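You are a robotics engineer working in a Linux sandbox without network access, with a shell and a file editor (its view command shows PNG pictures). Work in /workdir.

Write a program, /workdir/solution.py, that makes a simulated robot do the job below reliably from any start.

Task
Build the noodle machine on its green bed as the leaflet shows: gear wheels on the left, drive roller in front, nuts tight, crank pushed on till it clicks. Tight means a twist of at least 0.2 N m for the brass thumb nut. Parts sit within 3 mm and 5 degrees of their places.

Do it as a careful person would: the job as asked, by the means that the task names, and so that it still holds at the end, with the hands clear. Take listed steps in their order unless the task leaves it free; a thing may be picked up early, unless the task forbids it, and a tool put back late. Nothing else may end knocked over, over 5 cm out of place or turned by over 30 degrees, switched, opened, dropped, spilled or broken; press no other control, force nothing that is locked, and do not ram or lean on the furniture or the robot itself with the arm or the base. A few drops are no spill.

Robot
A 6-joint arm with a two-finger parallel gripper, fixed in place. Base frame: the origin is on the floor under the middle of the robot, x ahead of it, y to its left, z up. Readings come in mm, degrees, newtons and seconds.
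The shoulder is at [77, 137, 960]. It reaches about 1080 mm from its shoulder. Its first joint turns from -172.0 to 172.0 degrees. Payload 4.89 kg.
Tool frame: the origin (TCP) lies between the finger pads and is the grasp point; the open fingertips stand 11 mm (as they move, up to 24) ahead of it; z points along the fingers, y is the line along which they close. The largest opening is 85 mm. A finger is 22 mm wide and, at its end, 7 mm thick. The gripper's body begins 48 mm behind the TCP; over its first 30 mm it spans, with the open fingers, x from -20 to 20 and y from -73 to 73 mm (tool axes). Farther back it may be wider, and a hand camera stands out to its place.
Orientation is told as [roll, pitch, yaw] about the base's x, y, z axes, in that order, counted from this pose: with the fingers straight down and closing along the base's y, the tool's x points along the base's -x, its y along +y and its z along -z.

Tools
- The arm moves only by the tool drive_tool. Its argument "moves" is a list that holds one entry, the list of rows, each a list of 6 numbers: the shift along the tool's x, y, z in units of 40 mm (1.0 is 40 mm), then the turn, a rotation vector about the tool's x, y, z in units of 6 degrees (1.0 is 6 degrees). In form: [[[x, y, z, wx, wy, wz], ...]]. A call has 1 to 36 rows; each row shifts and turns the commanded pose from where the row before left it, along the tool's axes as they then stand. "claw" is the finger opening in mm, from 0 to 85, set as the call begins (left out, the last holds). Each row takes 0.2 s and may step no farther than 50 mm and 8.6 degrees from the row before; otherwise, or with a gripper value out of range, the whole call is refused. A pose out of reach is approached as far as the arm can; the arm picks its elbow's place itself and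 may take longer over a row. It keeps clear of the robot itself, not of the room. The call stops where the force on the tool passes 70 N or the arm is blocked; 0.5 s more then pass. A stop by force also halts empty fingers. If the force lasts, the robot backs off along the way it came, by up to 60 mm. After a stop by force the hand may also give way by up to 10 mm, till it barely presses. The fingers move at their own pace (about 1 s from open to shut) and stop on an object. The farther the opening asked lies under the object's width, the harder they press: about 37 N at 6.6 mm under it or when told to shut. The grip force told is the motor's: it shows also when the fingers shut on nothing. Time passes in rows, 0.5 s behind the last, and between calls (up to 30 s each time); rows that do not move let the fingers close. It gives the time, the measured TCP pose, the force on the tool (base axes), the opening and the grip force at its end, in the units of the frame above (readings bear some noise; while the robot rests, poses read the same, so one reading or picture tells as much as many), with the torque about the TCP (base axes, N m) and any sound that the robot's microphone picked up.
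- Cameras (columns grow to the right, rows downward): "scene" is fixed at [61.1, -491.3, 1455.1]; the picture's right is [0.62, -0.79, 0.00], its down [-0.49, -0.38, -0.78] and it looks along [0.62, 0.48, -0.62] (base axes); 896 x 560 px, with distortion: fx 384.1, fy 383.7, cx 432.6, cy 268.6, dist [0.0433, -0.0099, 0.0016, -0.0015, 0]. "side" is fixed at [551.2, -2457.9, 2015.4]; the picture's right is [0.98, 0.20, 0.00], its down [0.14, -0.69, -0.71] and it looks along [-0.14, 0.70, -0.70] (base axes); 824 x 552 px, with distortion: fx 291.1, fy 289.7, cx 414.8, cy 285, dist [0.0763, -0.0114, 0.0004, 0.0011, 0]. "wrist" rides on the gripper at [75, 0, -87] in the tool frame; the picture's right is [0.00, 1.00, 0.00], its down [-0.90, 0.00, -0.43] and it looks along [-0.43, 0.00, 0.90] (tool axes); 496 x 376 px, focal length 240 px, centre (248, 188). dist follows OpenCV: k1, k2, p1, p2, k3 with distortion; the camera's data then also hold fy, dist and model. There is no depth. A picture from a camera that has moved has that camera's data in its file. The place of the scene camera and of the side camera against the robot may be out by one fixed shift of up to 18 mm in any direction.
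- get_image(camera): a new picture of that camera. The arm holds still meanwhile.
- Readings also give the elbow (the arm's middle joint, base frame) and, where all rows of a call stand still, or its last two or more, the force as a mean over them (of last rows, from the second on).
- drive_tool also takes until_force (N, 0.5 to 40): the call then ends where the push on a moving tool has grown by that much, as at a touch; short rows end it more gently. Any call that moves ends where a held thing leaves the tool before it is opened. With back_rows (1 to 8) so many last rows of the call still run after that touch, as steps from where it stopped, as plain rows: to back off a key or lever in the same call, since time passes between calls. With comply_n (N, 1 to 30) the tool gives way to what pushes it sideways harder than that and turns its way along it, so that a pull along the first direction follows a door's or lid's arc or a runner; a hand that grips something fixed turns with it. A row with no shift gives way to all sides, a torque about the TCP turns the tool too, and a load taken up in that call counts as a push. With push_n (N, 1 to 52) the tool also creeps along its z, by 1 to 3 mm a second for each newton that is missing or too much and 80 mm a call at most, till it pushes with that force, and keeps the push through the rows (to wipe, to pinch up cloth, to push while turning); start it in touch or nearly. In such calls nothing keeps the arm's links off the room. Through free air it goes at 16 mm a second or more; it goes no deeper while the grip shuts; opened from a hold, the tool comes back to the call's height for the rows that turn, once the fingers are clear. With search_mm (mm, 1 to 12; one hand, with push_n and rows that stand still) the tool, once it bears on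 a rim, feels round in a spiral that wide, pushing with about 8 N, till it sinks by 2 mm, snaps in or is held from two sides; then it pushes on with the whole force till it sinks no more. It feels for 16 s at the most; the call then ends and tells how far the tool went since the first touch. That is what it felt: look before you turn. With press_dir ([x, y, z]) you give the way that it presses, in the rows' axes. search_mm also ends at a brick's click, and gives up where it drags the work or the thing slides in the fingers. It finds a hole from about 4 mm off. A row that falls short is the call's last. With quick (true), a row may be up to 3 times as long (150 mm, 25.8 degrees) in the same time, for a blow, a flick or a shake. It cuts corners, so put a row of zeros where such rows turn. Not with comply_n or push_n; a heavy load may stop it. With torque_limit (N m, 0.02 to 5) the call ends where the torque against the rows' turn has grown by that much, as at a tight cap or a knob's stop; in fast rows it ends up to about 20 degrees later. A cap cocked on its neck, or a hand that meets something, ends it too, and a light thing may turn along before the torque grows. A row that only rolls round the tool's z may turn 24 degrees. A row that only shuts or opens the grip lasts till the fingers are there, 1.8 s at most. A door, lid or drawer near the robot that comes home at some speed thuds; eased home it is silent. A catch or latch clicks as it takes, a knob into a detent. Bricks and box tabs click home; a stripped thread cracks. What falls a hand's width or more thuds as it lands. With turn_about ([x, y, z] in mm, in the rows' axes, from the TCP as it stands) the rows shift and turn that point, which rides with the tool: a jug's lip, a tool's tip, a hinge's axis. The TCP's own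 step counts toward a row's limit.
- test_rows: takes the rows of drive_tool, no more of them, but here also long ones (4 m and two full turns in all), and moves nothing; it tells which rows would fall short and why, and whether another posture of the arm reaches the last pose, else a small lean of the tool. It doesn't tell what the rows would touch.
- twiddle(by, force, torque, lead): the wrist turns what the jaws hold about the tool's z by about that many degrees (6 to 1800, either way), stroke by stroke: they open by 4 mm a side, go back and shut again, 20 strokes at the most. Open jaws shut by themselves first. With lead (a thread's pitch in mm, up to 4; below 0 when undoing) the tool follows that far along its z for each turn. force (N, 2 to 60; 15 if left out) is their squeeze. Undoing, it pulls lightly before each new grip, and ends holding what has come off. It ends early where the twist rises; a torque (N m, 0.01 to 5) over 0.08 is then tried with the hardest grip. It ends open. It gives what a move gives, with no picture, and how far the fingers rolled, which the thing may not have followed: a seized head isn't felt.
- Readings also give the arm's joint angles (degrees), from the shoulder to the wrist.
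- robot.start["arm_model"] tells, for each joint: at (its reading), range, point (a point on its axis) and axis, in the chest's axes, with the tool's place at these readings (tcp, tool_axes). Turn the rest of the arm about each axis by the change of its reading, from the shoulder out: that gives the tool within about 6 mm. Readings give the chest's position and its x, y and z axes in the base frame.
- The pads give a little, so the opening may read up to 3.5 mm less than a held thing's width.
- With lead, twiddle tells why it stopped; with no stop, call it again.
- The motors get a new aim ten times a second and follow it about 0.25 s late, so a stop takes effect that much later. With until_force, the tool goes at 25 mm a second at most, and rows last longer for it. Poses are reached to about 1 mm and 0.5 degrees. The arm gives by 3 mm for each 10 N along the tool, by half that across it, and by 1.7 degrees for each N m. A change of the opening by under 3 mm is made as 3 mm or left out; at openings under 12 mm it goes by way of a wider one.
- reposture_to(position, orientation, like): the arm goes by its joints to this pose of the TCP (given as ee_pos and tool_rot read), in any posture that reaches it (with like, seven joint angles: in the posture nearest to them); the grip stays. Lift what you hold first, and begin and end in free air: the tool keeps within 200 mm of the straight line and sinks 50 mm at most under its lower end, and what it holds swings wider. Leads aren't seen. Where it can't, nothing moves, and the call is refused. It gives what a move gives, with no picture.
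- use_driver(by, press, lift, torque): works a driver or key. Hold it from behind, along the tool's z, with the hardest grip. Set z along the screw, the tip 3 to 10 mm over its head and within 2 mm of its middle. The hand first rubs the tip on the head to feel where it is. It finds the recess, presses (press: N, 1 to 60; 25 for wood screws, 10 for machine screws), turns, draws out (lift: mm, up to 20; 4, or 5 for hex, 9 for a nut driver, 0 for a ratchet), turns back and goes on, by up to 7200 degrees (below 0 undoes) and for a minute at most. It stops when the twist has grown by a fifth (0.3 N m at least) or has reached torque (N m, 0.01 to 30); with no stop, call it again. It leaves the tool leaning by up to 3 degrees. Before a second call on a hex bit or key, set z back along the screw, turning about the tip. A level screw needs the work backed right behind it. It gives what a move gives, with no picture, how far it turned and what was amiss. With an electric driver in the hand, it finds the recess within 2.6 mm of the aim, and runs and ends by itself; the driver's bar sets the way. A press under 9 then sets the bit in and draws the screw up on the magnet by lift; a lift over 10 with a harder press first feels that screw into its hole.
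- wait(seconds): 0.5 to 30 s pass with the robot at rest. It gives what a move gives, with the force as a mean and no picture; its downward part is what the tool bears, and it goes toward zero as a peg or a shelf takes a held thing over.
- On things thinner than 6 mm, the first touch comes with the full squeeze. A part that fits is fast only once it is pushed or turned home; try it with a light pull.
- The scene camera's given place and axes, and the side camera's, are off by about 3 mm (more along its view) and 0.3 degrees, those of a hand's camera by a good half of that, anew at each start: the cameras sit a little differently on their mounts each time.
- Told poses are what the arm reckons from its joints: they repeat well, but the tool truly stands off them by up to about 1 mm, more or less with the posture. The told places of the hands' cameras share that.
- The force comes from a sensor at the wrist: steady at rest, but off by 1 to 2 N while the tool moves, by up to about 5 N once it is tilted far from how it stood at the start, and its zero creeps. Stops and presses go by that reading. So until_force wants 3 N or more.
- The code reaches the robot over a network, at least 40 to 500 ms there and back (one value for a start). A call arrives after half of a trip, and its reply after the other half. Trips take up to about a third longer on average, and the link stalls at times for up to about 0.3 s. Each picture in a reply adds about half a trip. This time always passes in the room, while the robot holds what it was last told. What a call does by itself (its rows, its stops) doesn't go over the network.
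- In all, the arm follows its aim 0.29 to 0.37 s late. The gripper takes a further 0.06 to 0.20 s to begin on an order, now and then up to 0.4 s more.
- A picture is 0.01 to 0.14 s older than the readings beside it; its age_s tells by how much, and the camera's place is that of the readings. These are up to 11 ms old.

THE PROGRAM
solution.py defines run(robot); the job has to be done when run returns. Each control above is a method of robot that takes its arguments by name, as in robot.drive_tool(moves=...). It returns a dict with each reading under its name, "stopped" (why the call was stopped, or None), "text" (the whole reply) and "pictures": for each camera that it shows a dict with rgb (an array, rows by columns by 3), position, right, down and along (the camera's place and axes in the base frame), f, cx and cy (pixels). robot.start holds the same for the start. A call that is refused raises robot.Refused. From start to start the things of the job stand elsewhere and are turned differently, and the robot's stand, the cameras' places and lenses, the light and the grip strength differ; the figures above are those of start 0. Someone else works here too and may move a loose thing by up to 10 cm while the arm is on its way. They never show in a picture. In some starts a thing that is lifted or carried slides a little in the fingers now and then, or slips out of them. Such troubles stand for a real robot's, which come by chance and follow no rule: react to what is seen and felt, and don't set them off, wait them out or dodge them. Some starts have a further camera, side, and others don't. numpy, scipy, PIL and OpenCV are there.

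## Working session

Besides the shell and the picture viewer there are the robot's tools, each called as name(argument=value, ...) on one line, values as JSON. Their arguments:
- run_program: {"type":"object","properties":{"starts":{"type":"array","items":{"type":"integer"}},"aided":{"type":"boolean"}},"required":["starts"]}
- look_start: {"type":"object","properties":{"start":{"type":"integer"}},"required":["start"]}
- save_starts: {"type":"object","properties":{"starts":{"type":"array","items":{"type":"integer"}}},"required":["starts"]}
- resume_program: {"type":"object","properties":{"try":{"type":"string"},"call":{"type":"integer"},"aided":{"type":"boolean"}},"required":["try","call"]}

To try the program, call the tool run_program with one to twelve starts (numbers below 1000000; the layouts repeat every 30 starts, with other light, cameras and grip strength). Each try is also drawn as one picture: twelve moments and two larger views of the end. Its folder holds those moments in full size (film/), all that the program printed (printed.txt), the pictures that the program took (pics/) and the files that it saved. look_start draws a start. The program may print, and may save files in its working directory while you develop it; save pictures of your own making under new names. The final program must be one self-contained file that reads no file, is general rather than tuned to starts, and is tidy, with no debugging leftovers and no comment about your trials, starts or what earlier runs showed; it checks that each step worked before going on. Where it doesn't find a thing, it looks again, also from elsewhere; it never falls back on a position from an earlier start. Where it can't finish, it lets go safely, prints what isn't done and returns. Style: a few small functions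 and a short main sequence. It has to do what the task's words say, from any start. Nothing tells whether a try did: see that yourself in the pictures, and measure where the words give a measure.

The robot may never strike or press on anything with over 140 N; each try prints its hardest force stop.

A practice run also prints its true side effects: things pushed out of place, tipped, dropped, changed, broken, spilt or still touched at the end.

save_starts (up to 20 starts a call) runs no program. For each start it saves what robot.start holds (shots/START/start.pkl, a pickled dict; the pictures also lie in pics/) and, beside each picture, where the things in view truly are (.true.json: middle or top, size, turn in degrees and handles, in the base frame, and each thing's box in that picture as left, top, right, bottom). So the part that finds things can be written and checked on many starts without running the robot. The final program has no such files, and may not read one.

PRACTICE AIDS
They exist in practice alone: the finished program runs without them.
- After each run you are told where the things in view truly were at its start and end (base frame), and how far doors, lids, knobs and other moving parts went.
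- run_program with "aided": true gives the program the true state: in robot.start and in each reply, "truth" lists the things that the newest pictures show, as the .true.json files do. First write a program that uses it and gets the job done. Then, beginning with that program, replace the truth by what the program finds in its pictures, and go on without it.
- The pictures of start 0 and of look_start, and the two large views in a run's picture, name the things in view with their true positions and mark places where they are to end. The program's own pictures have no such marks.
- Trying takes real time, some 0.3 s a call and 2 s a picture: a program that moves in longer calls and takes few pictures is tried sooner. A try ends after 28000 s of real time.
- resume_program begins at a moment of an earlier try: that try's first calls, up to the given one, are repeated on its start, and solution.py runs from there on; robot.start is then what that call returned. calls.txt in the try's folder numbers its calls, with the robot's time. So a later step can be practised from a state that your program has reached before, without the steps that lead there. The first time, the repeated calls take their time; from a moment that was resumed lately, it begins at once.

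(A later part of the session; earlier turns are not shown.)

```bash
cd /workdir; cat > geo.py <<'EOF'
import numpy as np, cv2, json, pickle
from scipy.spatial.transform import Rotation as Rot
def ray(cam,uv):
    uv=np.atleast_2d(np.asarray(uv,float))
    K=np.array([[cam['f'],0,cam['cx']],[0,cam.get('fy',cam['f']),cam['cy']],[0,0,1]])
    n=cv2.undistortPoints(uv[:,None],K,np.array(cam.get('dist',np.zeros(5)),float))[:,0]
    return n[:,:1]*np.array(cam['right'])+n[:,1:]*np.array(cam['down'])+np.array(cam['along'])
def hit(cam,uv,z):
    d=ray(cam,uv); p=np.array(cam['position'],float)
    return p+d*((z-p[2])/d[:,2])[:,None]
def proj(cam,P):
    P=np.atleast_2d(P)-np.array(cam['position'])
    x=P@np.array(cam['right']);y=P@np.array(cam['down']);z=P@np.array(cam['along'])
    x=x/z;y=y/z
    k1,k2,p1,p2,k3=cam.get('dist',np.zeros(5)); r=x*x+y*y
    s=1+k1*r+k2*r*r+k3*r**3
    return np.stack([cam['f']*(x*s+2*p1*x*y+p2*(r+2*x*x))+cam['cx'],cam.get('fy',cam['f'])*(y*s+p1*(r+2*y*y)+2*p2*x*y)+cam['cy']],-1)
def tri(obs):
    A=np.zeros((3,3));b=np.zeros(3)
    for cam,uv in obs:
        d=ray(cam,uv)[0];d/=np.linalg.norm(d);M=np.eye(3)-np.outer(d,d);A+=M;b+=M@np.array(cam['position'])
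    return np.linalg.solve(A,b)
def load(path):
    c=json.load(open(path[:-4]+'.json')); c['rgb']=cv2.imread(path)[:,:,::-1].copy(); return c
def start(s): return pickle.load(open(f'/workdir/shots/{s}/start.pkl','rb'))
EOF
python3 -c "
from geo import *
c=start(0)['pictures']['scene']
print(hit(c,[(558,288),(640,427)],740))
print('bed',hit(c,[(434,290),(499,288),(514,347),(436,351)],750))
print('table',hit(c,[(389,240),(401,487)],740))
print('crank',hit(c,[(582,422),(626,443)],750))
c2=start(30)['pictures']['scene']
cv2.imwrite('v/a.png',np.vstack([c2['rgb'][:,:,::-1],start(60)['pictures']['scene']['rgb'][:,:,::-1]]))
"
```

```text
[[ 915.80985974 -269.17174692  740.        ]
 [ 627.37231475 -561.94725184  740.        ]]
bed [[ 686.02603262   -7.88014925  750.        ]
 [ 803.45846169 -144.45645418  750.        ]
 [ 643.61861525 -277.77439662  750.        ]
 [ 521.68549064 -141.47654456  750.        ]]
table [[ 798.89959681  267.33321707  740.        ]
 [ 257.41057821 -269.02099126  740.        ]]
crank [[ 560.0480347  -470.87183575  750.        ]
 [ 570.45120404 -549.52879816  750.        ]]
```

View /workdir/v/a.png

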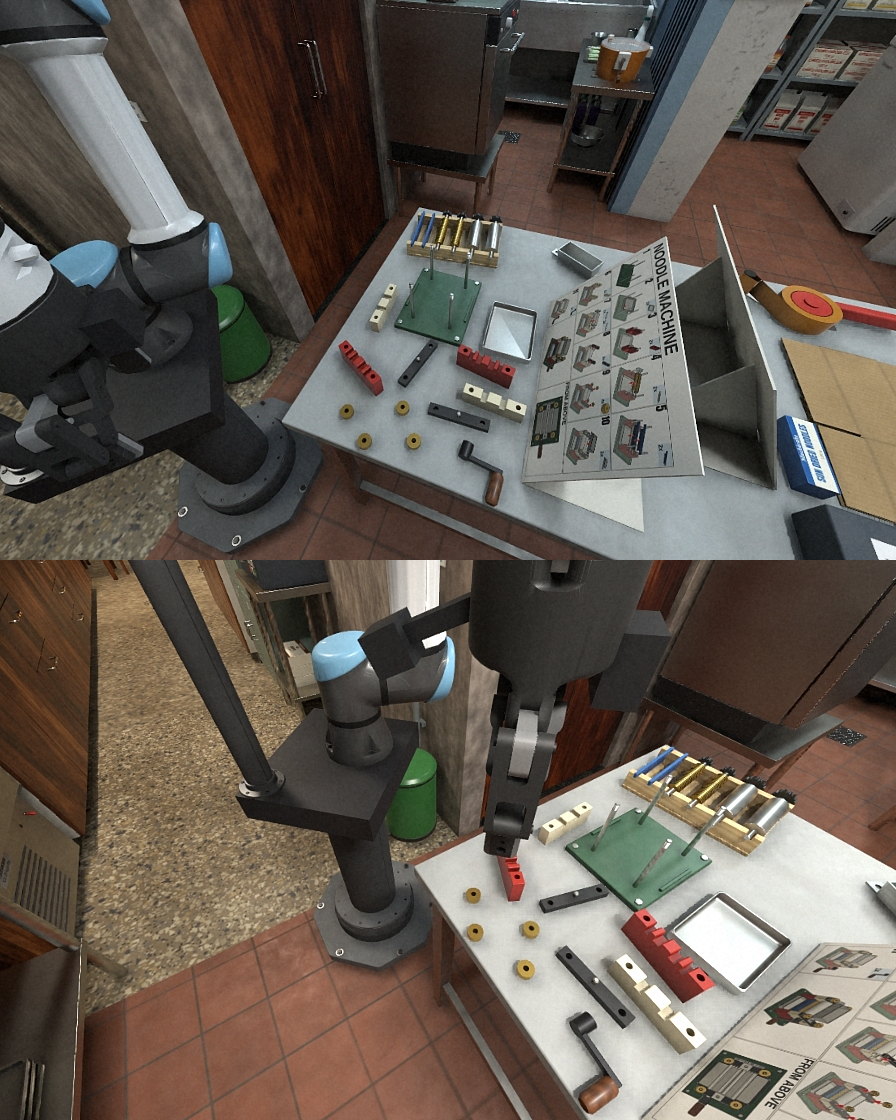

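```bash
cd /workdir; python3 -c "
from geo import *
c=start(0)['pictures']['scene'];c2=start(30)['pictures']['scene']
print(tri([(c,(639,196)),(c2,(666,236))]),tri([(c,(788,330)),(c2,(703,475))]),tri([(c,(640,427)),(c2,(523,482))]))
"
cat > mv.py <<'EOF'
import numpy as np
from scipy.spatial.transform import Rotation as Rot
R0=np.diag([-1.,1,-1])
def rot(rpy): return Rot.from_euler('xyz',rpy,degrees=True).as_matrix()@R0
def rows_to(p0,Ra,p1,Rb,step=45,turn=8):
    rv=Rot.from_matrix(Ra.T@Rb).as_rotvec(degrees=True)
    n=int(max(1,np.ceil(np.linalg.norm(p1-p0)/step),np.ceil(np.linalg.norm(rv)/turn)))
    rows=[];R=Ra.copy()
    for i in range(n):
        rows.append([*(R.T@(p1-p0)/n/40),*(rv/n/6)]); R=R@Rot.from_rotvec(rv/n,degrees=True).as_matrix()
    return [[float(v) for v in r] for r in rows]
class Arm:
    def __init__(s,robot): s.r=robot; s.last=robot.start
    @property
    def p(s): return np.array(s.last['ee_pos'],float)
    @property
    def R(s): return rot(s.last['tool_rot'])
    def go(s,p,R=None,step=45,**kw):
        p=np.array(p,float); R=s.R if R is None else R
        rows=rows_to(s.p,s.R,p,R,step)
        while rows:
            s.last=s.r.drive_tool(moves=[rows[:36]],**kw); rows=rows[36:]
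        print('go',np.round(p,1),'->',s.last['ee_pos'],s.last['tool_rot'],'F',s.last['wrist_force'],'w',s.last['width'],s.last['stopped'],'t',s.last['t'])
        return s.last
    def pic(s,c='wrist'): return s.r.get_image(camera=c)['pictures'][c]
CAM=np.array([75,0,-87.])
def cam_pose(target,yaw,pitch_down,dist):
    """tool pose so that wrist cam looks at target, heading yaw, looking pitch_down below horizontal"""
    R=rot([0,-(64.55-pitch_down),yaw])
    along=R@np.array([-0.43,0,0.903])
    return np.array(target)-along*dist-R@CAM,R
EOF
cat > solution.py <<'EOF'
import sys,os
print(os.getcwd(),os.listdir('.'))
sys.path.insert(0,'/workdir')
from mv import *
def run(robot):
    a=Arm(robot)
    r=robot.drive_tool(moves=[[[0,0,0,0,0,0]]],claw=85)
    print(r['text'],r.keys(),r['pictures'].keys())
    r=robot.get_image(camera='wrist'); print(r['text'],r.keys())
    print(robot.start.get('truth'))
EOF
```

```text
[1018.42569424 -366.32680015 1016.37470818] [ 725.90721778 -663.67784039 1005.03984489] [ 616.64030037 -556.87484428  756.50706684]
```

run_program(starts=[0], aided=true)

```text
start 0: the program ran to its end; ended at 2 s after 2 calls; force stops 0; side effects: none; picture: runs/004_start0/film.png
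truly, at the start (base frame, mm): flour pan middle [772.0, -282.0, 751.0], turned -43.0 degrees; side cheek middle [430.0, -232.0, 768.0], turned 109.0 degrees; bearing block middle [530.0, -99.0, 760.0], turned 47.0 degrees; top bar middle [547.0, -263.0, 752.0], turned 30.0 degrees; side cheek middle [665.0, -341.0, 768.0], turned -53.0 degrees; bearing block middle [642.0, -411.0, 760.0], turned -47.0 degrees; top bar middle [571.0, -402.0, 752.0], turned -42.0 degrees; noodle comb middle [714.0, 117.0, 773.0], turned -128.0 degrees; noodle comb middle [740.0, 97.0, 773.0], turned -128.0 degrees; grooved roller middle [773.0, 77.0, 780.0], turned -38.0 degrees; grooved roller middle [809.0, 50.0, 780.0], turned -38.0 degrees; long drive roller middle [843.0, 12.0, 780.0], turned -38.0 degrees; short smooth roller middle [891.0, -13.0, 780.0], turned -38.0 degrees; dough hopper middle [1065.0, -174.0, 760.0], turned 104.0 degrees; brass thumb nut middle [379.0, -301.0, 748.0], turned -157.0 degrees; brass thumb nut middle [479.0, -341.0, 748.0], turned -160.0 degrees
truly, at the end (base frame, mm): flour pan middle [772.0, -282.0, 751.0], turned -43.0 degrees; side cheek middle [430.0, -232.0, 768.0], turned 109.0 degrees; bearing block middle [530.0, -99.0, 760.0], turned 47.0 degrees; top bar middle [547.0, -263.0, 752.0], turned 30.0 degrees; side cheek middle [665.0, -341.0, 768.0], turned -53.0 degrees; bearing block middle [642.0, -411.0, 760.0], turned -47.0 degrees; top bar middle [571.0, -402.0, 752.0], turned -42.0 degrees; noodle comb middle [714.0, 117.0, 773.0], turned -128.0 degrees; noodle comb middle [740.0, 97.0, 773.0], turned -128.0 degrees; grooved roller middle [773.0, 77.0, 780.0], turned -38.0 degrees; grooved roller middle [809.0, 50.0,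 780.0], turned -38.0 degrees; long drive roller middle [843.0, 12.0, 780.0], turned -38.0 degrees; short smooth roller middle [891.0, -13.0, 780.0], turned -38.0 degrees; dough hopper middle [1065.0, -174.0, 760.0], turned 104.0 degrees; brass thumb nut middle [379.0, -301.0, 748.0], turned -157.0 degrees; brass thumb nut middle [479.0, -341.0, 748.0], turned -160.0 degrees
ngles', 'elbow', "joints allow a turn about the tool's z of", 'chest position', 'chest axes', 'truth', 'pictures']) dict_keys([])
taken dict_keys(['stopped', 'text', 'taken', 'truth', 'pictures'])
[{'name': 'flour pan', 'centre': [772.0, -282.0, 751.0], 'size': [108.0, 139.0, 22.0], 'yaw': -43.0, 'tilt': 0, 'foot_top_z': [740.0, 762.0]}, {'name': 'side cheek', 'centre': [430.0, -232.0, 768.0], 'size': [120.0, 20.0, 55.0], 'yaw': 109.0, 'tilt': 0, 'foot_top_z': [740.0, 795.0]}, {'name': 'bearing block', 'centre': [530.0, -99.0, 760.0], 'size': [120.0, 20.0, 40.0], 'yaw': 47.0, 'tilt': 0, 'foot_top_z': [740.0, 780.0]}, {'name': 'top bar', 'centre': [547.0, -263.0, 752.0], 'size': [120.0, 20.0, 25.0], 'yaw': 30.0, 'tilt': 0, 'foot_top_z': [740.0, 765.0]}, {'name': 'side cheek', 'centre': [665.0, -341.0, 768.0], 'size': [120.0, 20.0, 55.0], 'yaw': -53.0, 'tilt': 0, 'foot_top_z': [740.0, 795.0]}, {'name': 'bearing block', 'centre': [642.0, -411.0, 760.0], 'size': [120.0, 20.0, 40.0], 'yaw': -47.0, 'tilt': 0, 'foot_top_z': [740.0, 780.0]}, {'name': 'top bar', 'centre': [571.0, -402.0, 752.0], 'size': [120.0, 20.0, 25.0], 'yaw': -42.0, 'tilt': 0, 'foot_top_z': [740.0, 765.0]}, {'name': 'noodle comb', 'centre': [714.0, 117.0, 773.0], 'size': [152.0, 6.0, 29.0], 'yaw': -128.0, 'tilt': 0, 'foot_top_z': [759.0, 788.0]}, {'name': 'noodle comb', 'centre': [740.0, 97.0, 773.0], 'size': [152.0, 6.0, 29.0], 'yaw': -128.0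, 'tilt': 0, 'foot_top_z': [759.0, 788.0]}, {'name': 'grooved roller', 'centre': [773.0, 77.0, 780.0], 'size': [25.0, 25.0, 167.0], 'yaw': -38.0, 'tilt': 90, 'foot_top_z': [765.0, 795.0]}, {'name': 'grooved roller', 'centre': [809.0, 50.0, 780.0], 'size': [25.0, 25.0, 167.0], 'yaw': -38.0, 'tilt': 90, 'foot_top_z': [765.0, 795.0]}, {'name': 'long drive roller', 'centre': [843.0, 12.0, 780.0], 'size': [35.0, 35.0, 184.0], 'yaw': -38.0, 'tilt': 90, 'foot_top_z': [759.0, 800.0]}, {'name': 'short smooth roller', 'centre': [891.0, -13.0, 780.0], 'size': [35.0, 35.0, 167.0], 'yaw': -38.0, 'tilt': 90, 'foot_top_z': [759.0, 800.0]}, {'name': 'dough hopper', 'centre': [1065.0, -174.0, 760.0], 'size': [154.0, 56.0, 40.0], 'yaw': 104.0, 'tilt': 0, 'foot_top_z': [740.0, 780.0]}, {'name': 'brass thumb nut', 'centre': [379.0, -301.0, 748.0], 'size': [26.0, 26.0, 16.0], 'yaw': -157.0, 'tilt': 0, 'foot_top_z': [740.0, 756.0]}, {'name': 'brass thumb nut', 'centre': [479.0, -341.0, 748.0], 'size': [26.0, 26.0, 16.0], 'yaw': -160.0, 'tilt': 0, 'foot_top_z': [740.0, 756.0]}]
```

```bash
cd /workdir; ls -R runs/004_start0; head -c 1500 runs/004_start0/printed.txt; cat runs/004_start0/calls.txt
```

```text
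runs/004_start0:
calls.txt
film
film.png
pics
printed.txt
solution.py

runs/004_start0/film:
00_0s.png
01_0s.png
02_0s.png
03_0s.png
04_0s.png
05_0s.png
06_2s.png
07_2s.png
08_2s.png
09_2s.png
10_2s.png
11_2s.png

runs/004_start0/pics:
000_scene.json
000_scene.png
000_side.json
000_side.png
000_wrist.json
000_wrist.png
002_wrist.json
002_wrist.png
/workdir/runs/004_start0 ['.link', 'solution.py', 'printed.txt', 'pics']
t: 1.6
ee_pos: [555.2, 74.9, 1145.8]
tool_rot: [-0.1, 0.0, 0.0]
wrist_force: [0.0, -0.1, 0.2]
mean force: [0.01, 0.01, 0.03]
torque: [0.01, 0.0, 0.0]
width: 85.3
gripper_force: 0.0
joint angles: [-6.9, -1.3, 0.0, 90.8, 89.6, 90.1, -6.9]
elbow: [51.1, 8.1, 1385.0]
joints allow a turn about the tool's z of: [180.0, -160.0]
chest position: [0.0, -0.0, 960.0]
chest axes: [[1.0, 0.0, 0.0], [0.0, 1.0, 0.0], [0.0, 0.0, 1.0]] dict_keys(['stopped', 'text', 't', 'ee_pos', 'tool_rot', 'wrist_force', 'mean force', 'torque', 'width', 'gripper_force', 'joint angles', 'elbow', "joints allow a turn about the tool's z of", 'chest position', 'chest axes', 'truth', 'pictures']) dict_keys([])
taken dict_keys(['stopped', 'text', 'taken', 'truth', 'pictures'])
[{'name': 'flour pan', 'centre': [772.0, -282.0, 751.0], 'size': [108.0, 139.0, 22.0], 'yaw': -43.0, 'tilt': 0, 'foot_top_z': [740.0, 762.0]}, {'name': 'side cheek', 'centre': [430.0, -232.0, 768.0], 'size': [120.0, 20.0, 55.0], 'yaw': 109.0, 'tilt': 0, 'foot_top_z': [740.0, 795.0]}, {'name': 'bearing block', 'centre': [530.0, -99.0, 760.0], 'size': [120.0, 20.0, 40.0], 'yaw': 47.0, 'tilt': 0, 'foot_top_z': [740.0, 780.0]}, {'name': 'top bar', 'centre': [547.0, -263.0, 752.0], 'size': [120.0, 20.0, 25.0], 'yaw': 30.0, 'tilt': 0, 'foot_top_z': [740.0, 765.0]}, {'name': 'side cheek', 'centre': [665.0, -341.0, 768.0], 'size':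 [120.0, 20.0, 55.0], 'yaw': -53.0, 'tilt': 0, '1 1.6 s drive_tool
2 1.7 s get_image
```

```bash
cd /workdir; cat > solution.py <<'EOF'
import sys,os
sys.path.insert(0,'/workdir')
from mv import *
def run(robot):
    a=Arm(robot)
    TL=np.array([1018,-366,1010.]);TR=np.array([726,-664,1010.]);BR=np.array([618,-558,755.])
    u=TR-TL;v=BR-TR
    p,R=cam_pose(TL+u/2+v/2,-45,30,330); a.go(p+[0,0,50],R); a.go(p,R); a.pic()
    for j,fv in enumerate([0.28,0.56,0.84]):
        for fu in ([0.12,0.31,0.5,0.69,0.88] if j%2==0 else [0.88,0.69,0.5,0.31,0.12]):
            p,R=cam_pose(TL+u*fu+v*fv,-45,30,150); a.go(p,R); a.pic()
EOF
```

```text
(no output)
```

run_program(starts=[0])

```text
start 0: the program ran to its end; ended at 29 s after 33 calls; force stops 0; side effects: none; picture: runs/005_start0/film.png
truly, at the start (base frame, mm): flour pan middle [772.0, -282.0, 751.0], turned -43.0 degrees; side cheek middle [430.0, -232.0, 768.0], turned 109.0 degrees; bearing block middle [530.0, -99.0, 760.0], turned 47.0 degrees; top bar middle [547.0, -263.0, 752.0], turned 30.0 degrees; side cheek middle [665.0, -341.0, 768.0], turned -53.0 degrees; bearing block middle [642.0, -411.0, 760.0], turned -47.0 degrees; top bar middle [571.0, -402.0, 752.0], turned -42.0 degrees; noodle comb middle [714.0, 117.0, 773.0], turned -128.0 degrees; noodle comb middle [740.0, 97.0, 773.0], turned -128.0 degrees; grooved roller middle [773.0, 77.0, 780.0], turned -38.0 degrees; grooved roller middle [809.0, 50.0, 780.0], turned -38.0 degrees; long drive roller middle [843.0, 12.0, 780.0], turned -38.0 degrees; short smooth roller middle [891.0, -13.0, 780.0], turned -38.0 degrees; dough hopper middle [1065.0, -174.0, 760.0], turned 104.0 degrees; brass thumb nut middle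 [379.0, -301.0, 748.0], turned -157.0 degrees; brass thumb nut middle [479.0, -341.0, 748.0], turned -160.0 degrees
truly, at the end (base frame, mm): flour pan middle [772.0, -282.0, 751.0], turned -43.0 degrees; side cheek middle [430.0, -232.0, 768.0], turned 109.0 degrees; bearing block middle [530.0, -99.0, 760.0], turned 47.0 degrees; top bar middle [547.0, -263.0, 752.0], turned 30.0 degrees; side cheek middle [665.0, -341.0, 768.0], turned -53.0 degrees; bearing block middle [642.0, -411.0, 760.0], turned -47.0 degrees; top bar middle [571.0, -402.0, 752.0], turned -42.0 degrees; noodle comb middle [714.0, 117.0, 773.0], turned -128.0 degrees; noodle comb middle [740.0, 97.0, 773.0], turned -128.0 degrees; grooved roller middle [773.0, 77.0, 780.0], turned -38.0 degrees; grooved roller middle [809.0, 50.0, 780.0], turned -38.0 degrees; long drive roller middle [843.0, 12.0, 780.0], turned -38.0 degrees; short smooth roller middle [891.0, -13.0, 780.0], turned -38.0 degrees; dough hopper middle [1065.0, -174.0, 760.0], turned 104.0 degrees; brass thumb nut middle [379.0, -301.0, 748.0], turned -157.0 degrees; brass thumb nut middle [479.0, -341.0, 748.0], turned -160.0 degrees
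go [ 694.4 -338.4 1068.3] -> [694.3, -339.0, 1067.9] [0.0, -34.3, -44.9] F [2.1, -0.6, -1.0] w 85.3 None t 2.8
go [ 694.4 -338.4 1018.3] -> [695.1, -338.2, 1018.9] [-0.1, -34.9, -44.9] F [2.1, -0.4, -0.4] w 85.3 None t 3.9
go [ 939.4 -358.8  984.5] -> [938.7, -358.5, 984.6] [0.2, -34.3, -45.3] F [2.5, -0.1, -0.9] w 85.3 None t 6.0
go [ 883.9 -415.4  984.5] -> [884.8, -416.2, 983.1] [-0.2, -34.5, -44.9] F [2.0, -0.1, -0.8] w 85.3 None t 8.2
go [ 828.4 -472.   984.5] -> [828.1, -471.6, 984.8] [0.3, -34.7, -45.1] F [1.9, -0.4, -0.8] w 85.3 None t 9.5
go [ 773.  -528.6  984.5] -> [773.1, -529.2, 984.4] [0.2, -34.6, -45.0] F [2.4, -0.1, -0.9] w 85.3 None t 10.8
go [ 717.5 -585.2  984.5] -> [718.2, -584.7, 985.8] [-0.2, -34.5, -44.8] F [2.5, -0.3, -0.8] w 85.3 None t 13.1
go [ 687.2 -555.6  913.1] -> [687.0, -555.8, 913.5] [-0.2, -34.7, -44.7] F [2.2, -0.6, -0.4] w 85.3 None t 14.4
go [ 742.7 -498.9  913.1] -> [742.9, -498.5, 912.4] [-0.3, -34.5, -45.3] F [2.4, -1.0, -0.8] w 85.3 None t 15.8
go [ 798.2 -442.3  913.1] -> [797.7, -442.5, 913.2] [0.4, -34.6, -45.1] F [2.5, -0.9, -0.7] w 85.3 None t 17.3
go [ 853.7 -385.7  913.1] -> [853.3, -386.7, 913.7] [-0.1, -34.6, -44.9] F [2.1, -0.3, -0.7] w 85.3 None t 19.5
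go [ 909.2 -329.1  913.1] -> [909.6, -328.6, 913.1] [-0.2, -34.4, -44.9] F [1.9, -0.5, -0.4] w 85.3 None t 20.9
go [ 878.9 -299.4  841.7] -> [878.3, -299.9, 841.7] [0.0, -34.5, -45.0] F [2.3, -0.6, -0.4] w 85.3 None t 22.3
go [ 823.4 -356.   841.7] -> [825.1, -355.2, 841.5] [0.0, -34.5, -44.9] F [2.6, -0.6, -0.8] w 85.3 None t 24.5
go [ 768.  -412.6  841.7] -> [767.5, -412.5, 840.9] [0.1, -34.5, -44.9] F [2.2, -0.2, -1.0] w 85.3 None t 25.8
go [ 712.5 -469.3  841.7] -> [712.1, -469.1, 841.9] [0.2, -34.5, -45.2] F [2.0, -0.1, -1.2] w 85.3 None t 27.2
go [ 657.  -525.9  841.7] -> [656.3, -525.6, 841.8] [0.2, -34.5, -45.4] F [2.2, -0.5, -0.8] w 85.3 None t 28.5
```

```bash
cd /workdir; ls runs/005_start0/pics | tr '\n' ' '; python3 -c "
import cv2,glob,numpy as np
fs=sorted(glob.glob('runs/005_start0/pics/*_wrist.png'))[1:]
ims=[cv2.rotate(cv2.imread(f),cv2.ROTATE_180) for f in fs]
cv2.imwrite('v/a.png',cv2.resize(ims[0],None,fx=3,fy=3,interpolation=cv2.INTER_CUBIC))
t=[cv2.resize(i[188-75:188+75,248-70:248+70],None,fx=3.4,fy=3.4,interpolation=cv2.INTER_CUBIC) for i in ims[1:]]
t=t[:5]+t[5:10][::-1]+t[10:]
cv2.imwrite('v/b.png',np.vstack([np.hstack(t[0:3]),np.hstack(t[3:6])]))
cv2.imwrite('v/c.png',np.vstack([np.hstack(t[6:9]),np.hstack(t[9:12])]))
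cv2.imwrite('v/d.png',np.hstack(t[12:15]))
"
```

```text
000_scene.json 000_scene.png 000_side.json 000_side.png 000_wrist.json 000_wrist.png 003_wrist.json 003_wrist.png 006_wrist.json 006_wrist.png 008_wrist.json 008_wrist.png 010_wrist.json 010_wrist.png 012_wrist.json 012_wrist.png 015_wrist.json 015_wrist.png 017_wrist.json 017_wrist.png 019_wrist.json 019_wrist.png 021_wrist.json 021_wrist.png 024_wrist.json 024_wrist.png 026_wrist.json 026_wrist.png 028_wrist.json 028_wrist.png 030_wrist.json 030_wrist.png 033_wrist.json 033_wrist.png 035_wrist.json 035_wrist.png 037_wrist.json 037_wrist.png 
```

View /workdir/v/a.png

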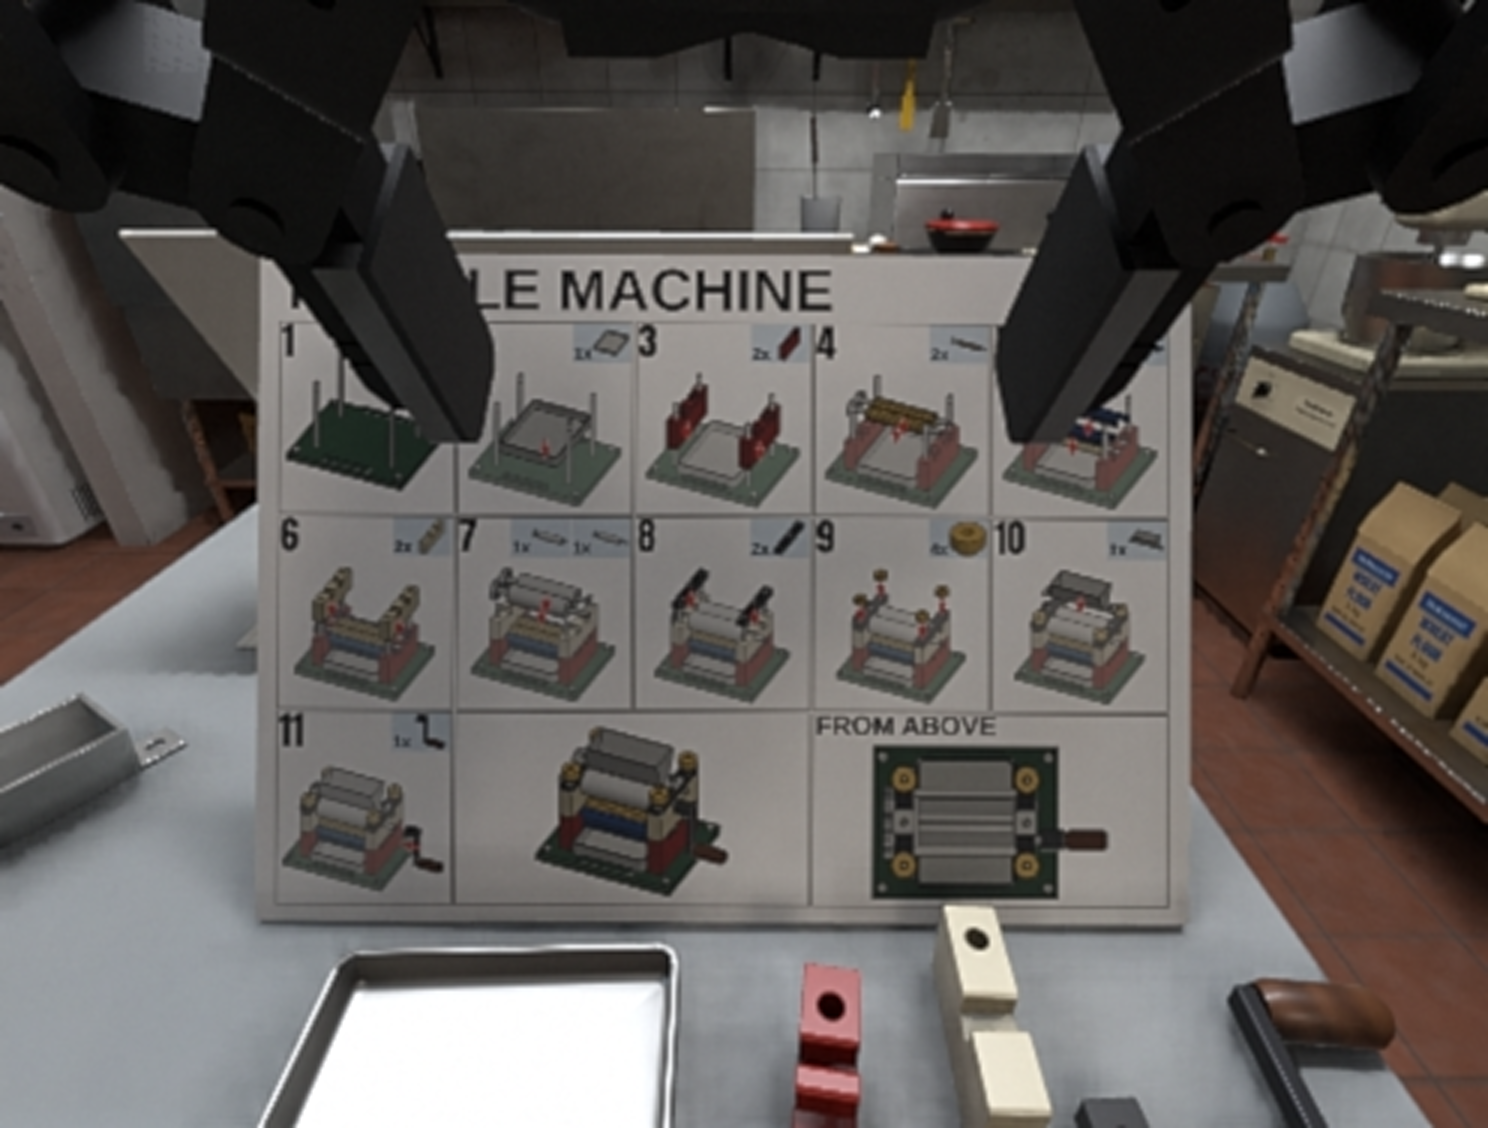

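View /workdir/v/b.png

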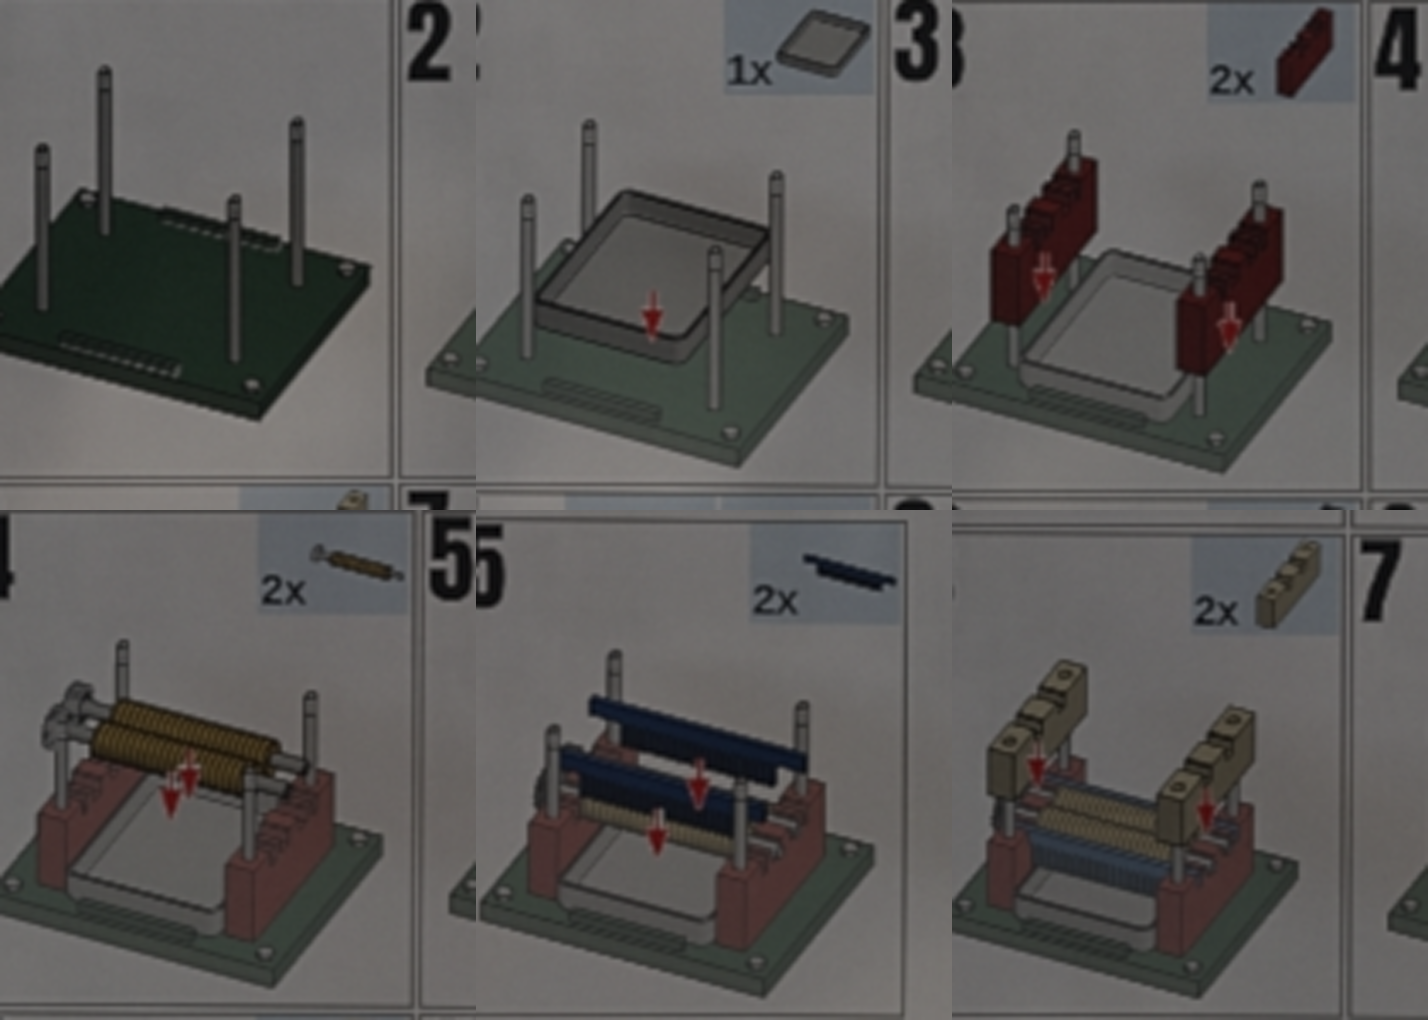

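View /workdir/v/c.png

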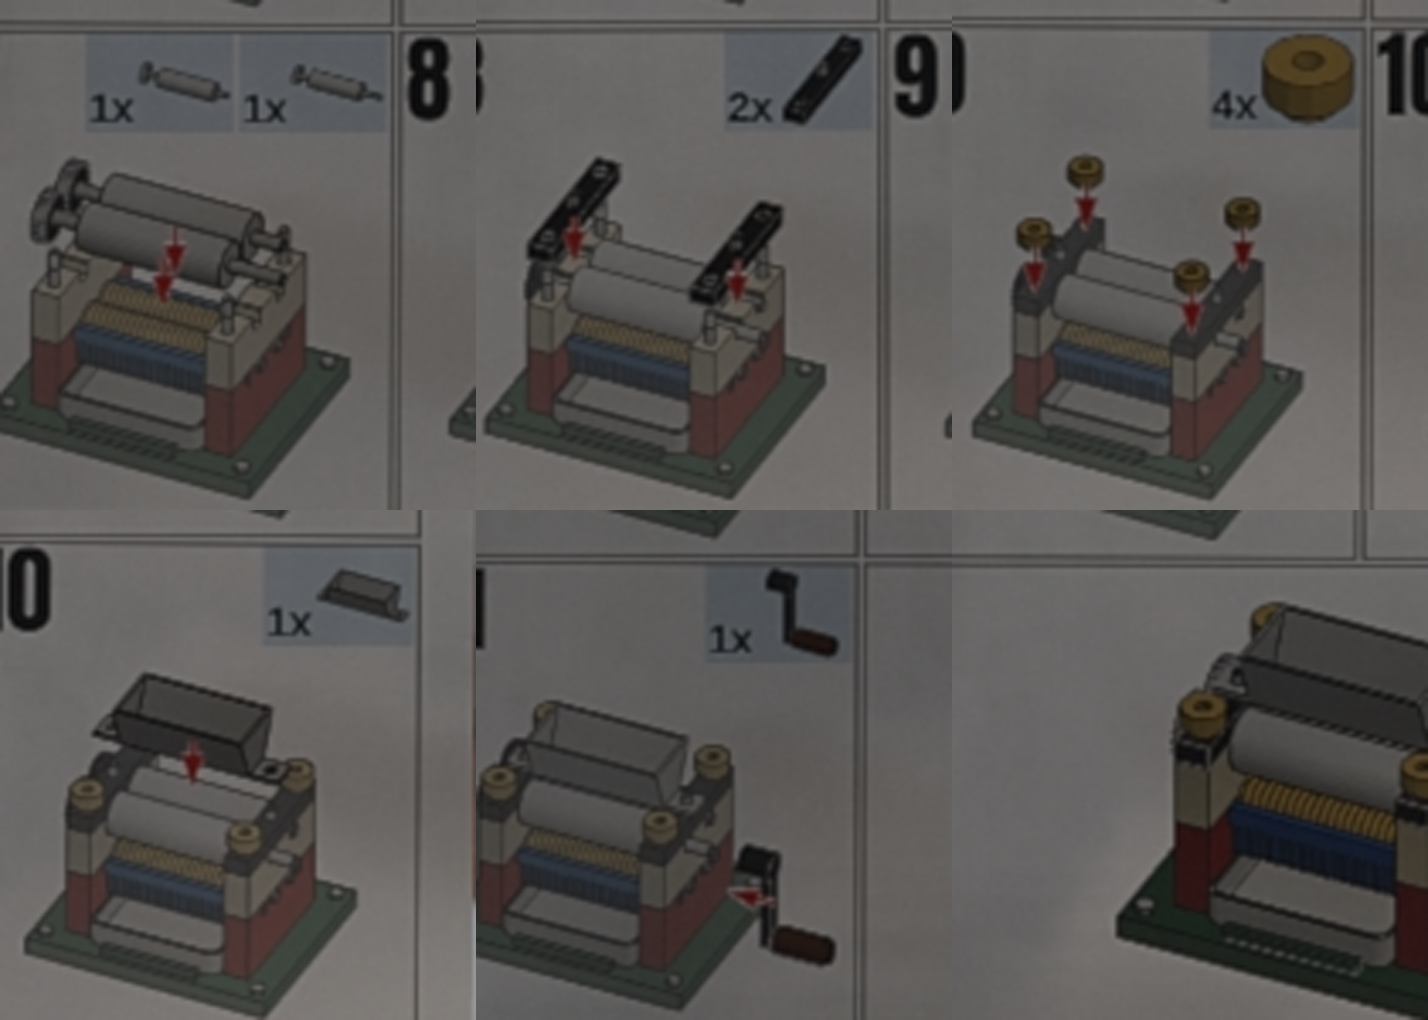

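View /workdir/v/d.png

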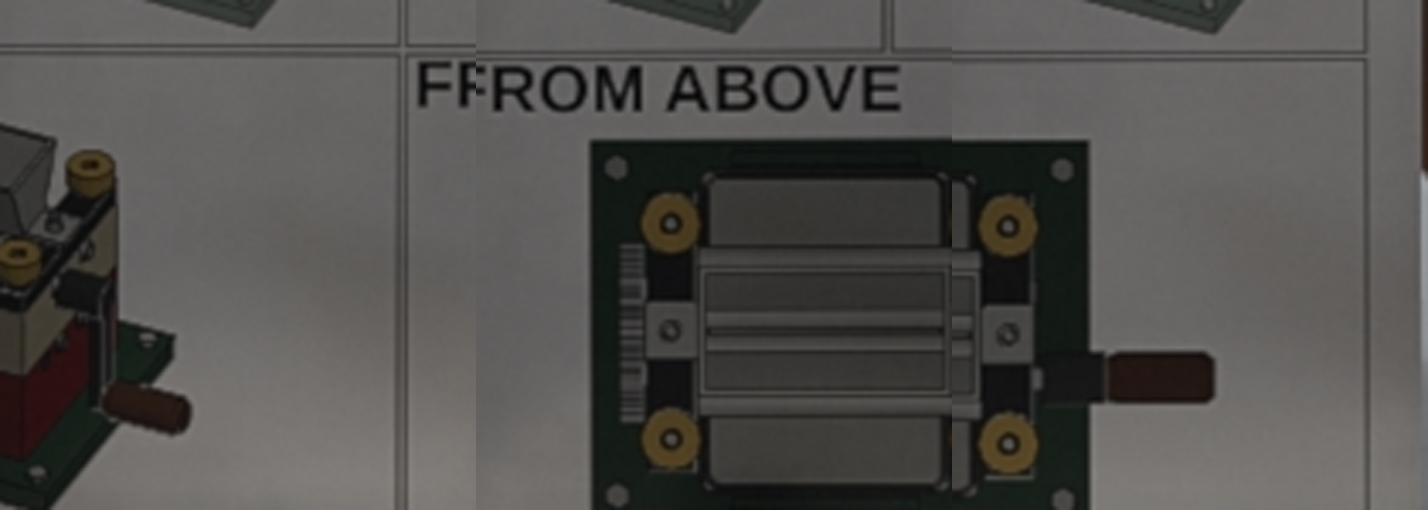

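```bash
cd /workdir; cat > solution.py <<'EOF'
import sys,os
sys.path.insert(0,'/workdir')
import mv
from mv import *
mv.print=lambda *a:None
def run(robot):
    a=Arm(robot)
    def look(name,t,yaw,pd,d):
        p,R=cam_pose(t,yaw,pd,d)
        hi=max(a.p[2],p[2],930)
        if np.linalg.norm(p[:2]-a.p[:2])>60:
            a.go([*a.p[:2],hi]); a.go([*p[:2],hi],R)
        a.go(p,R); 
        if np.linalg.norm(a.p-p)>3: print('short',name,np.round(p),a.p)
        robot.wait(seconds=0.5); a.pic()
    B=[664,-143,790]
    for yaw in (-49,41,-139,-94): look('bed',B,yaw,64.5,260)
    look('bed',B,-49,90,240)
    look('bed',B,-49,35,260)
    look('pan',[772,-282,750],-43,70,200)
    look('cheek',[430,-232,775],19,35,170)
    look('cheek',[430,-232,790],19,85,150)
    look('block',[530,-99,765],-43,35,170)
    look('block',[530,-99,780],-43,85,150)
    look('bar',[547,-263,755],-60,50,170)
    look('bar',[547,-263,755],-60,85,150)
    look('nut',[379,-301,750],-45,45,160)
    look('nut',[379,-301,750],-45,85,150)
    look('crank',[565,-505,750],-45,64.5,170)
    look('crank',[565,-505,750],-135,50,170)
    look('crank',[565,-505,750],-135,85,160)
    look('crank',[560,-475,750],-90,40,180)
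    look('crank',[560,-475,750],0,50,180)
    look('rack',[727,107,780],-38,40,180)
    look('rack',[760,85,780],-38,75,180)
    look('rack',[850,10,780],-38,75,180)
    look('rack',[850,10,780],52,50,220)
    look('rack',[760,85,780],52,50,220)
    look('rack',[850,10,780],-128,64.5,200)
    look('hop',[1065,-174,760],-10,45,220)
    look('hop',[1065,-174,760],-10,64.5,180)
    look('hop',[1065,-174,760],14,30,220)
EOF
```

```text
(no output)
```

run_program(starts=[0])

```text
start 0: the program ran to its end; ended at 150 s after 121 calls; force stops 0; side effects: none; picture: runs/006_start0/film.png
truly, at the start (base frame, mm): flour pan middle [772.0, -282.0, 751.0], turned -43.0 degrees; side cheek middle [430.0, -232.0, 768.0], turned 109.0 degrees; bearing block middle [530.0, -99.0, 760.0], turned 47.0 degrees; top bar middle [547.0, -263.0, 752.0], turned 30.0 degrees; side cheek middle [665.0, -341.0, 768.0], turned -53.0 degrees; bearing block middle [642.0, -411.0, 760.0], turned -47.0 degrees; top bar middle [571.0, -402.0, 752.0], turned -42.0 degrees; noodle comb middle [714.0, 117.0, 773.0], turned -128.0 degrees; noodle comb middle [740.0, 97.0, 773.0], turned -128.0 degrees; grooved roller middle [773.0, 77.0, 780.0], turned -38.0 degrees; grooved roller middle [809.0, 50.0, 780.0], turned -38.0 degrees; long drive roller middle [843.0, 12.0, 780.0], turned -38.0 degrees; short smooth roller middle [891.0, -13.0, 780.0], turned -38.0 degrees; dough hopper middle [1065.0, -174.0, 760.0], turned 104.0 degrees; brass thumb nut middle [379.0, -301.0, 748.0], turned -157.0 degrees; brass thumb nut middle [479.0, -341.0, 748.0], turned -160.0 degrees
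truly, at the end (base frame, mm): flour pan middle [772.0, -282.0, 751.0], turned -43.0 degrees; side cheek middle [431.0, -233.0, 768.0], turned 114.0 degrees; bearing block middle [530.0, -99.0, 760.0], turned 47.0 degrees; top bar middle [547.0, -263.0, 752.0], turned 30.0 degrees; side cheek middle [665.0, -341.0, 768.0], turned -53.0 degrees; bearing block middle [642.0, -411.0, 760.0], turned -47.0 degrees; top bar middle [571.0, -402.0, 752.0], turned -42.0 degrees; noodle comb middle [714.0, 117.0, 773.0], turned -128.0 degrees; noodle comb middle [740.0, 97.0, 773.0], turned -128.0 degrees; grooved roller middle [773.0, 77.0, 780.0], turned -38.0 degrees; grooved roller middle [809.0, 50.0, 780.0], turned -38.0 degrees; long drive roller middle [843.0, 12.0, 780.0], turned -38.0 degrees; short smooth roller middle [891.0, -13.0, 780.0], turned -38.0 degrees; dough hopper middle [1065.0, -174.0, 760.0], turned 104.0 degrees; brass thumb nut middle [379.0, -301.0, 748.0], turned -157.0 degrees; brass thumb nut middle [479.0, -341.0, 748.0], turned -160.0 degrees
short hop [1063. -174.  836.] [1023.  -165.9  852.2]
```

```bash
cd /workdir; cat > mosaic.py <<'EOF'
import cv2,glob,numpy as np,sys
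def mosaic(fs,out,cols=2,scale=1.6,rot=True,crop=None,gamma=0.8):
    t=[]
    for f in fs:
        i=cv2.imread(f) if isinstance(f,str) else f
        if rot: i=cv2.rotate(i,cv2.ROTATE_180)
        if crop: i=i[crop[1]:crop[3],crop[0]:crop[2]]
        i=(255*(i/255.)**gamma).astype(np.uint8)
        i=cv2.resize(i,None,fx=scale,fy=scale,interpolation=cv2.INTER_CUBIC)
        if isinstance(f,str): cv2.putText(i,f.split('/')[-1],(5,20),0,0.6,(0,255,255),2)
        t.append(i)
    while len(t)%cols: t.append(t[0]*0)
    cv2.imwrite(out,np.vstack([np.hstack(t[k:k+cols]) for k in range(0,len(t),cols)]))
EOF
python3 -c "
from mosaic import *
fs=sorted(glob.glob('runs/006_start0/pics/*_wrist.png'))[1:]
print([f[-13:-10] for f in fs])
c=(48,70,448,350)
mosaic(fs[:6],'v/a.png',3,1.5,crop=c)
mosaic(fs[6:15],'v/b.png',3,1.6,crop=(78,80,418,300))
mosaic(fs[15:20],'v/c.png',3,1.8,crop=(98,80,398,300))
mosaic(fs[20:29],'v/d.png',3,1.5,crop=c)
"
```

```text
['006', '010', '016', '020', '026', '032', '038', '044', '047', '054', '057', '063', '067', '073', '076', '082', '086', '089', '095', '099', '106', '111', '117', '121', '126', '133', '139', '142', '145']
```

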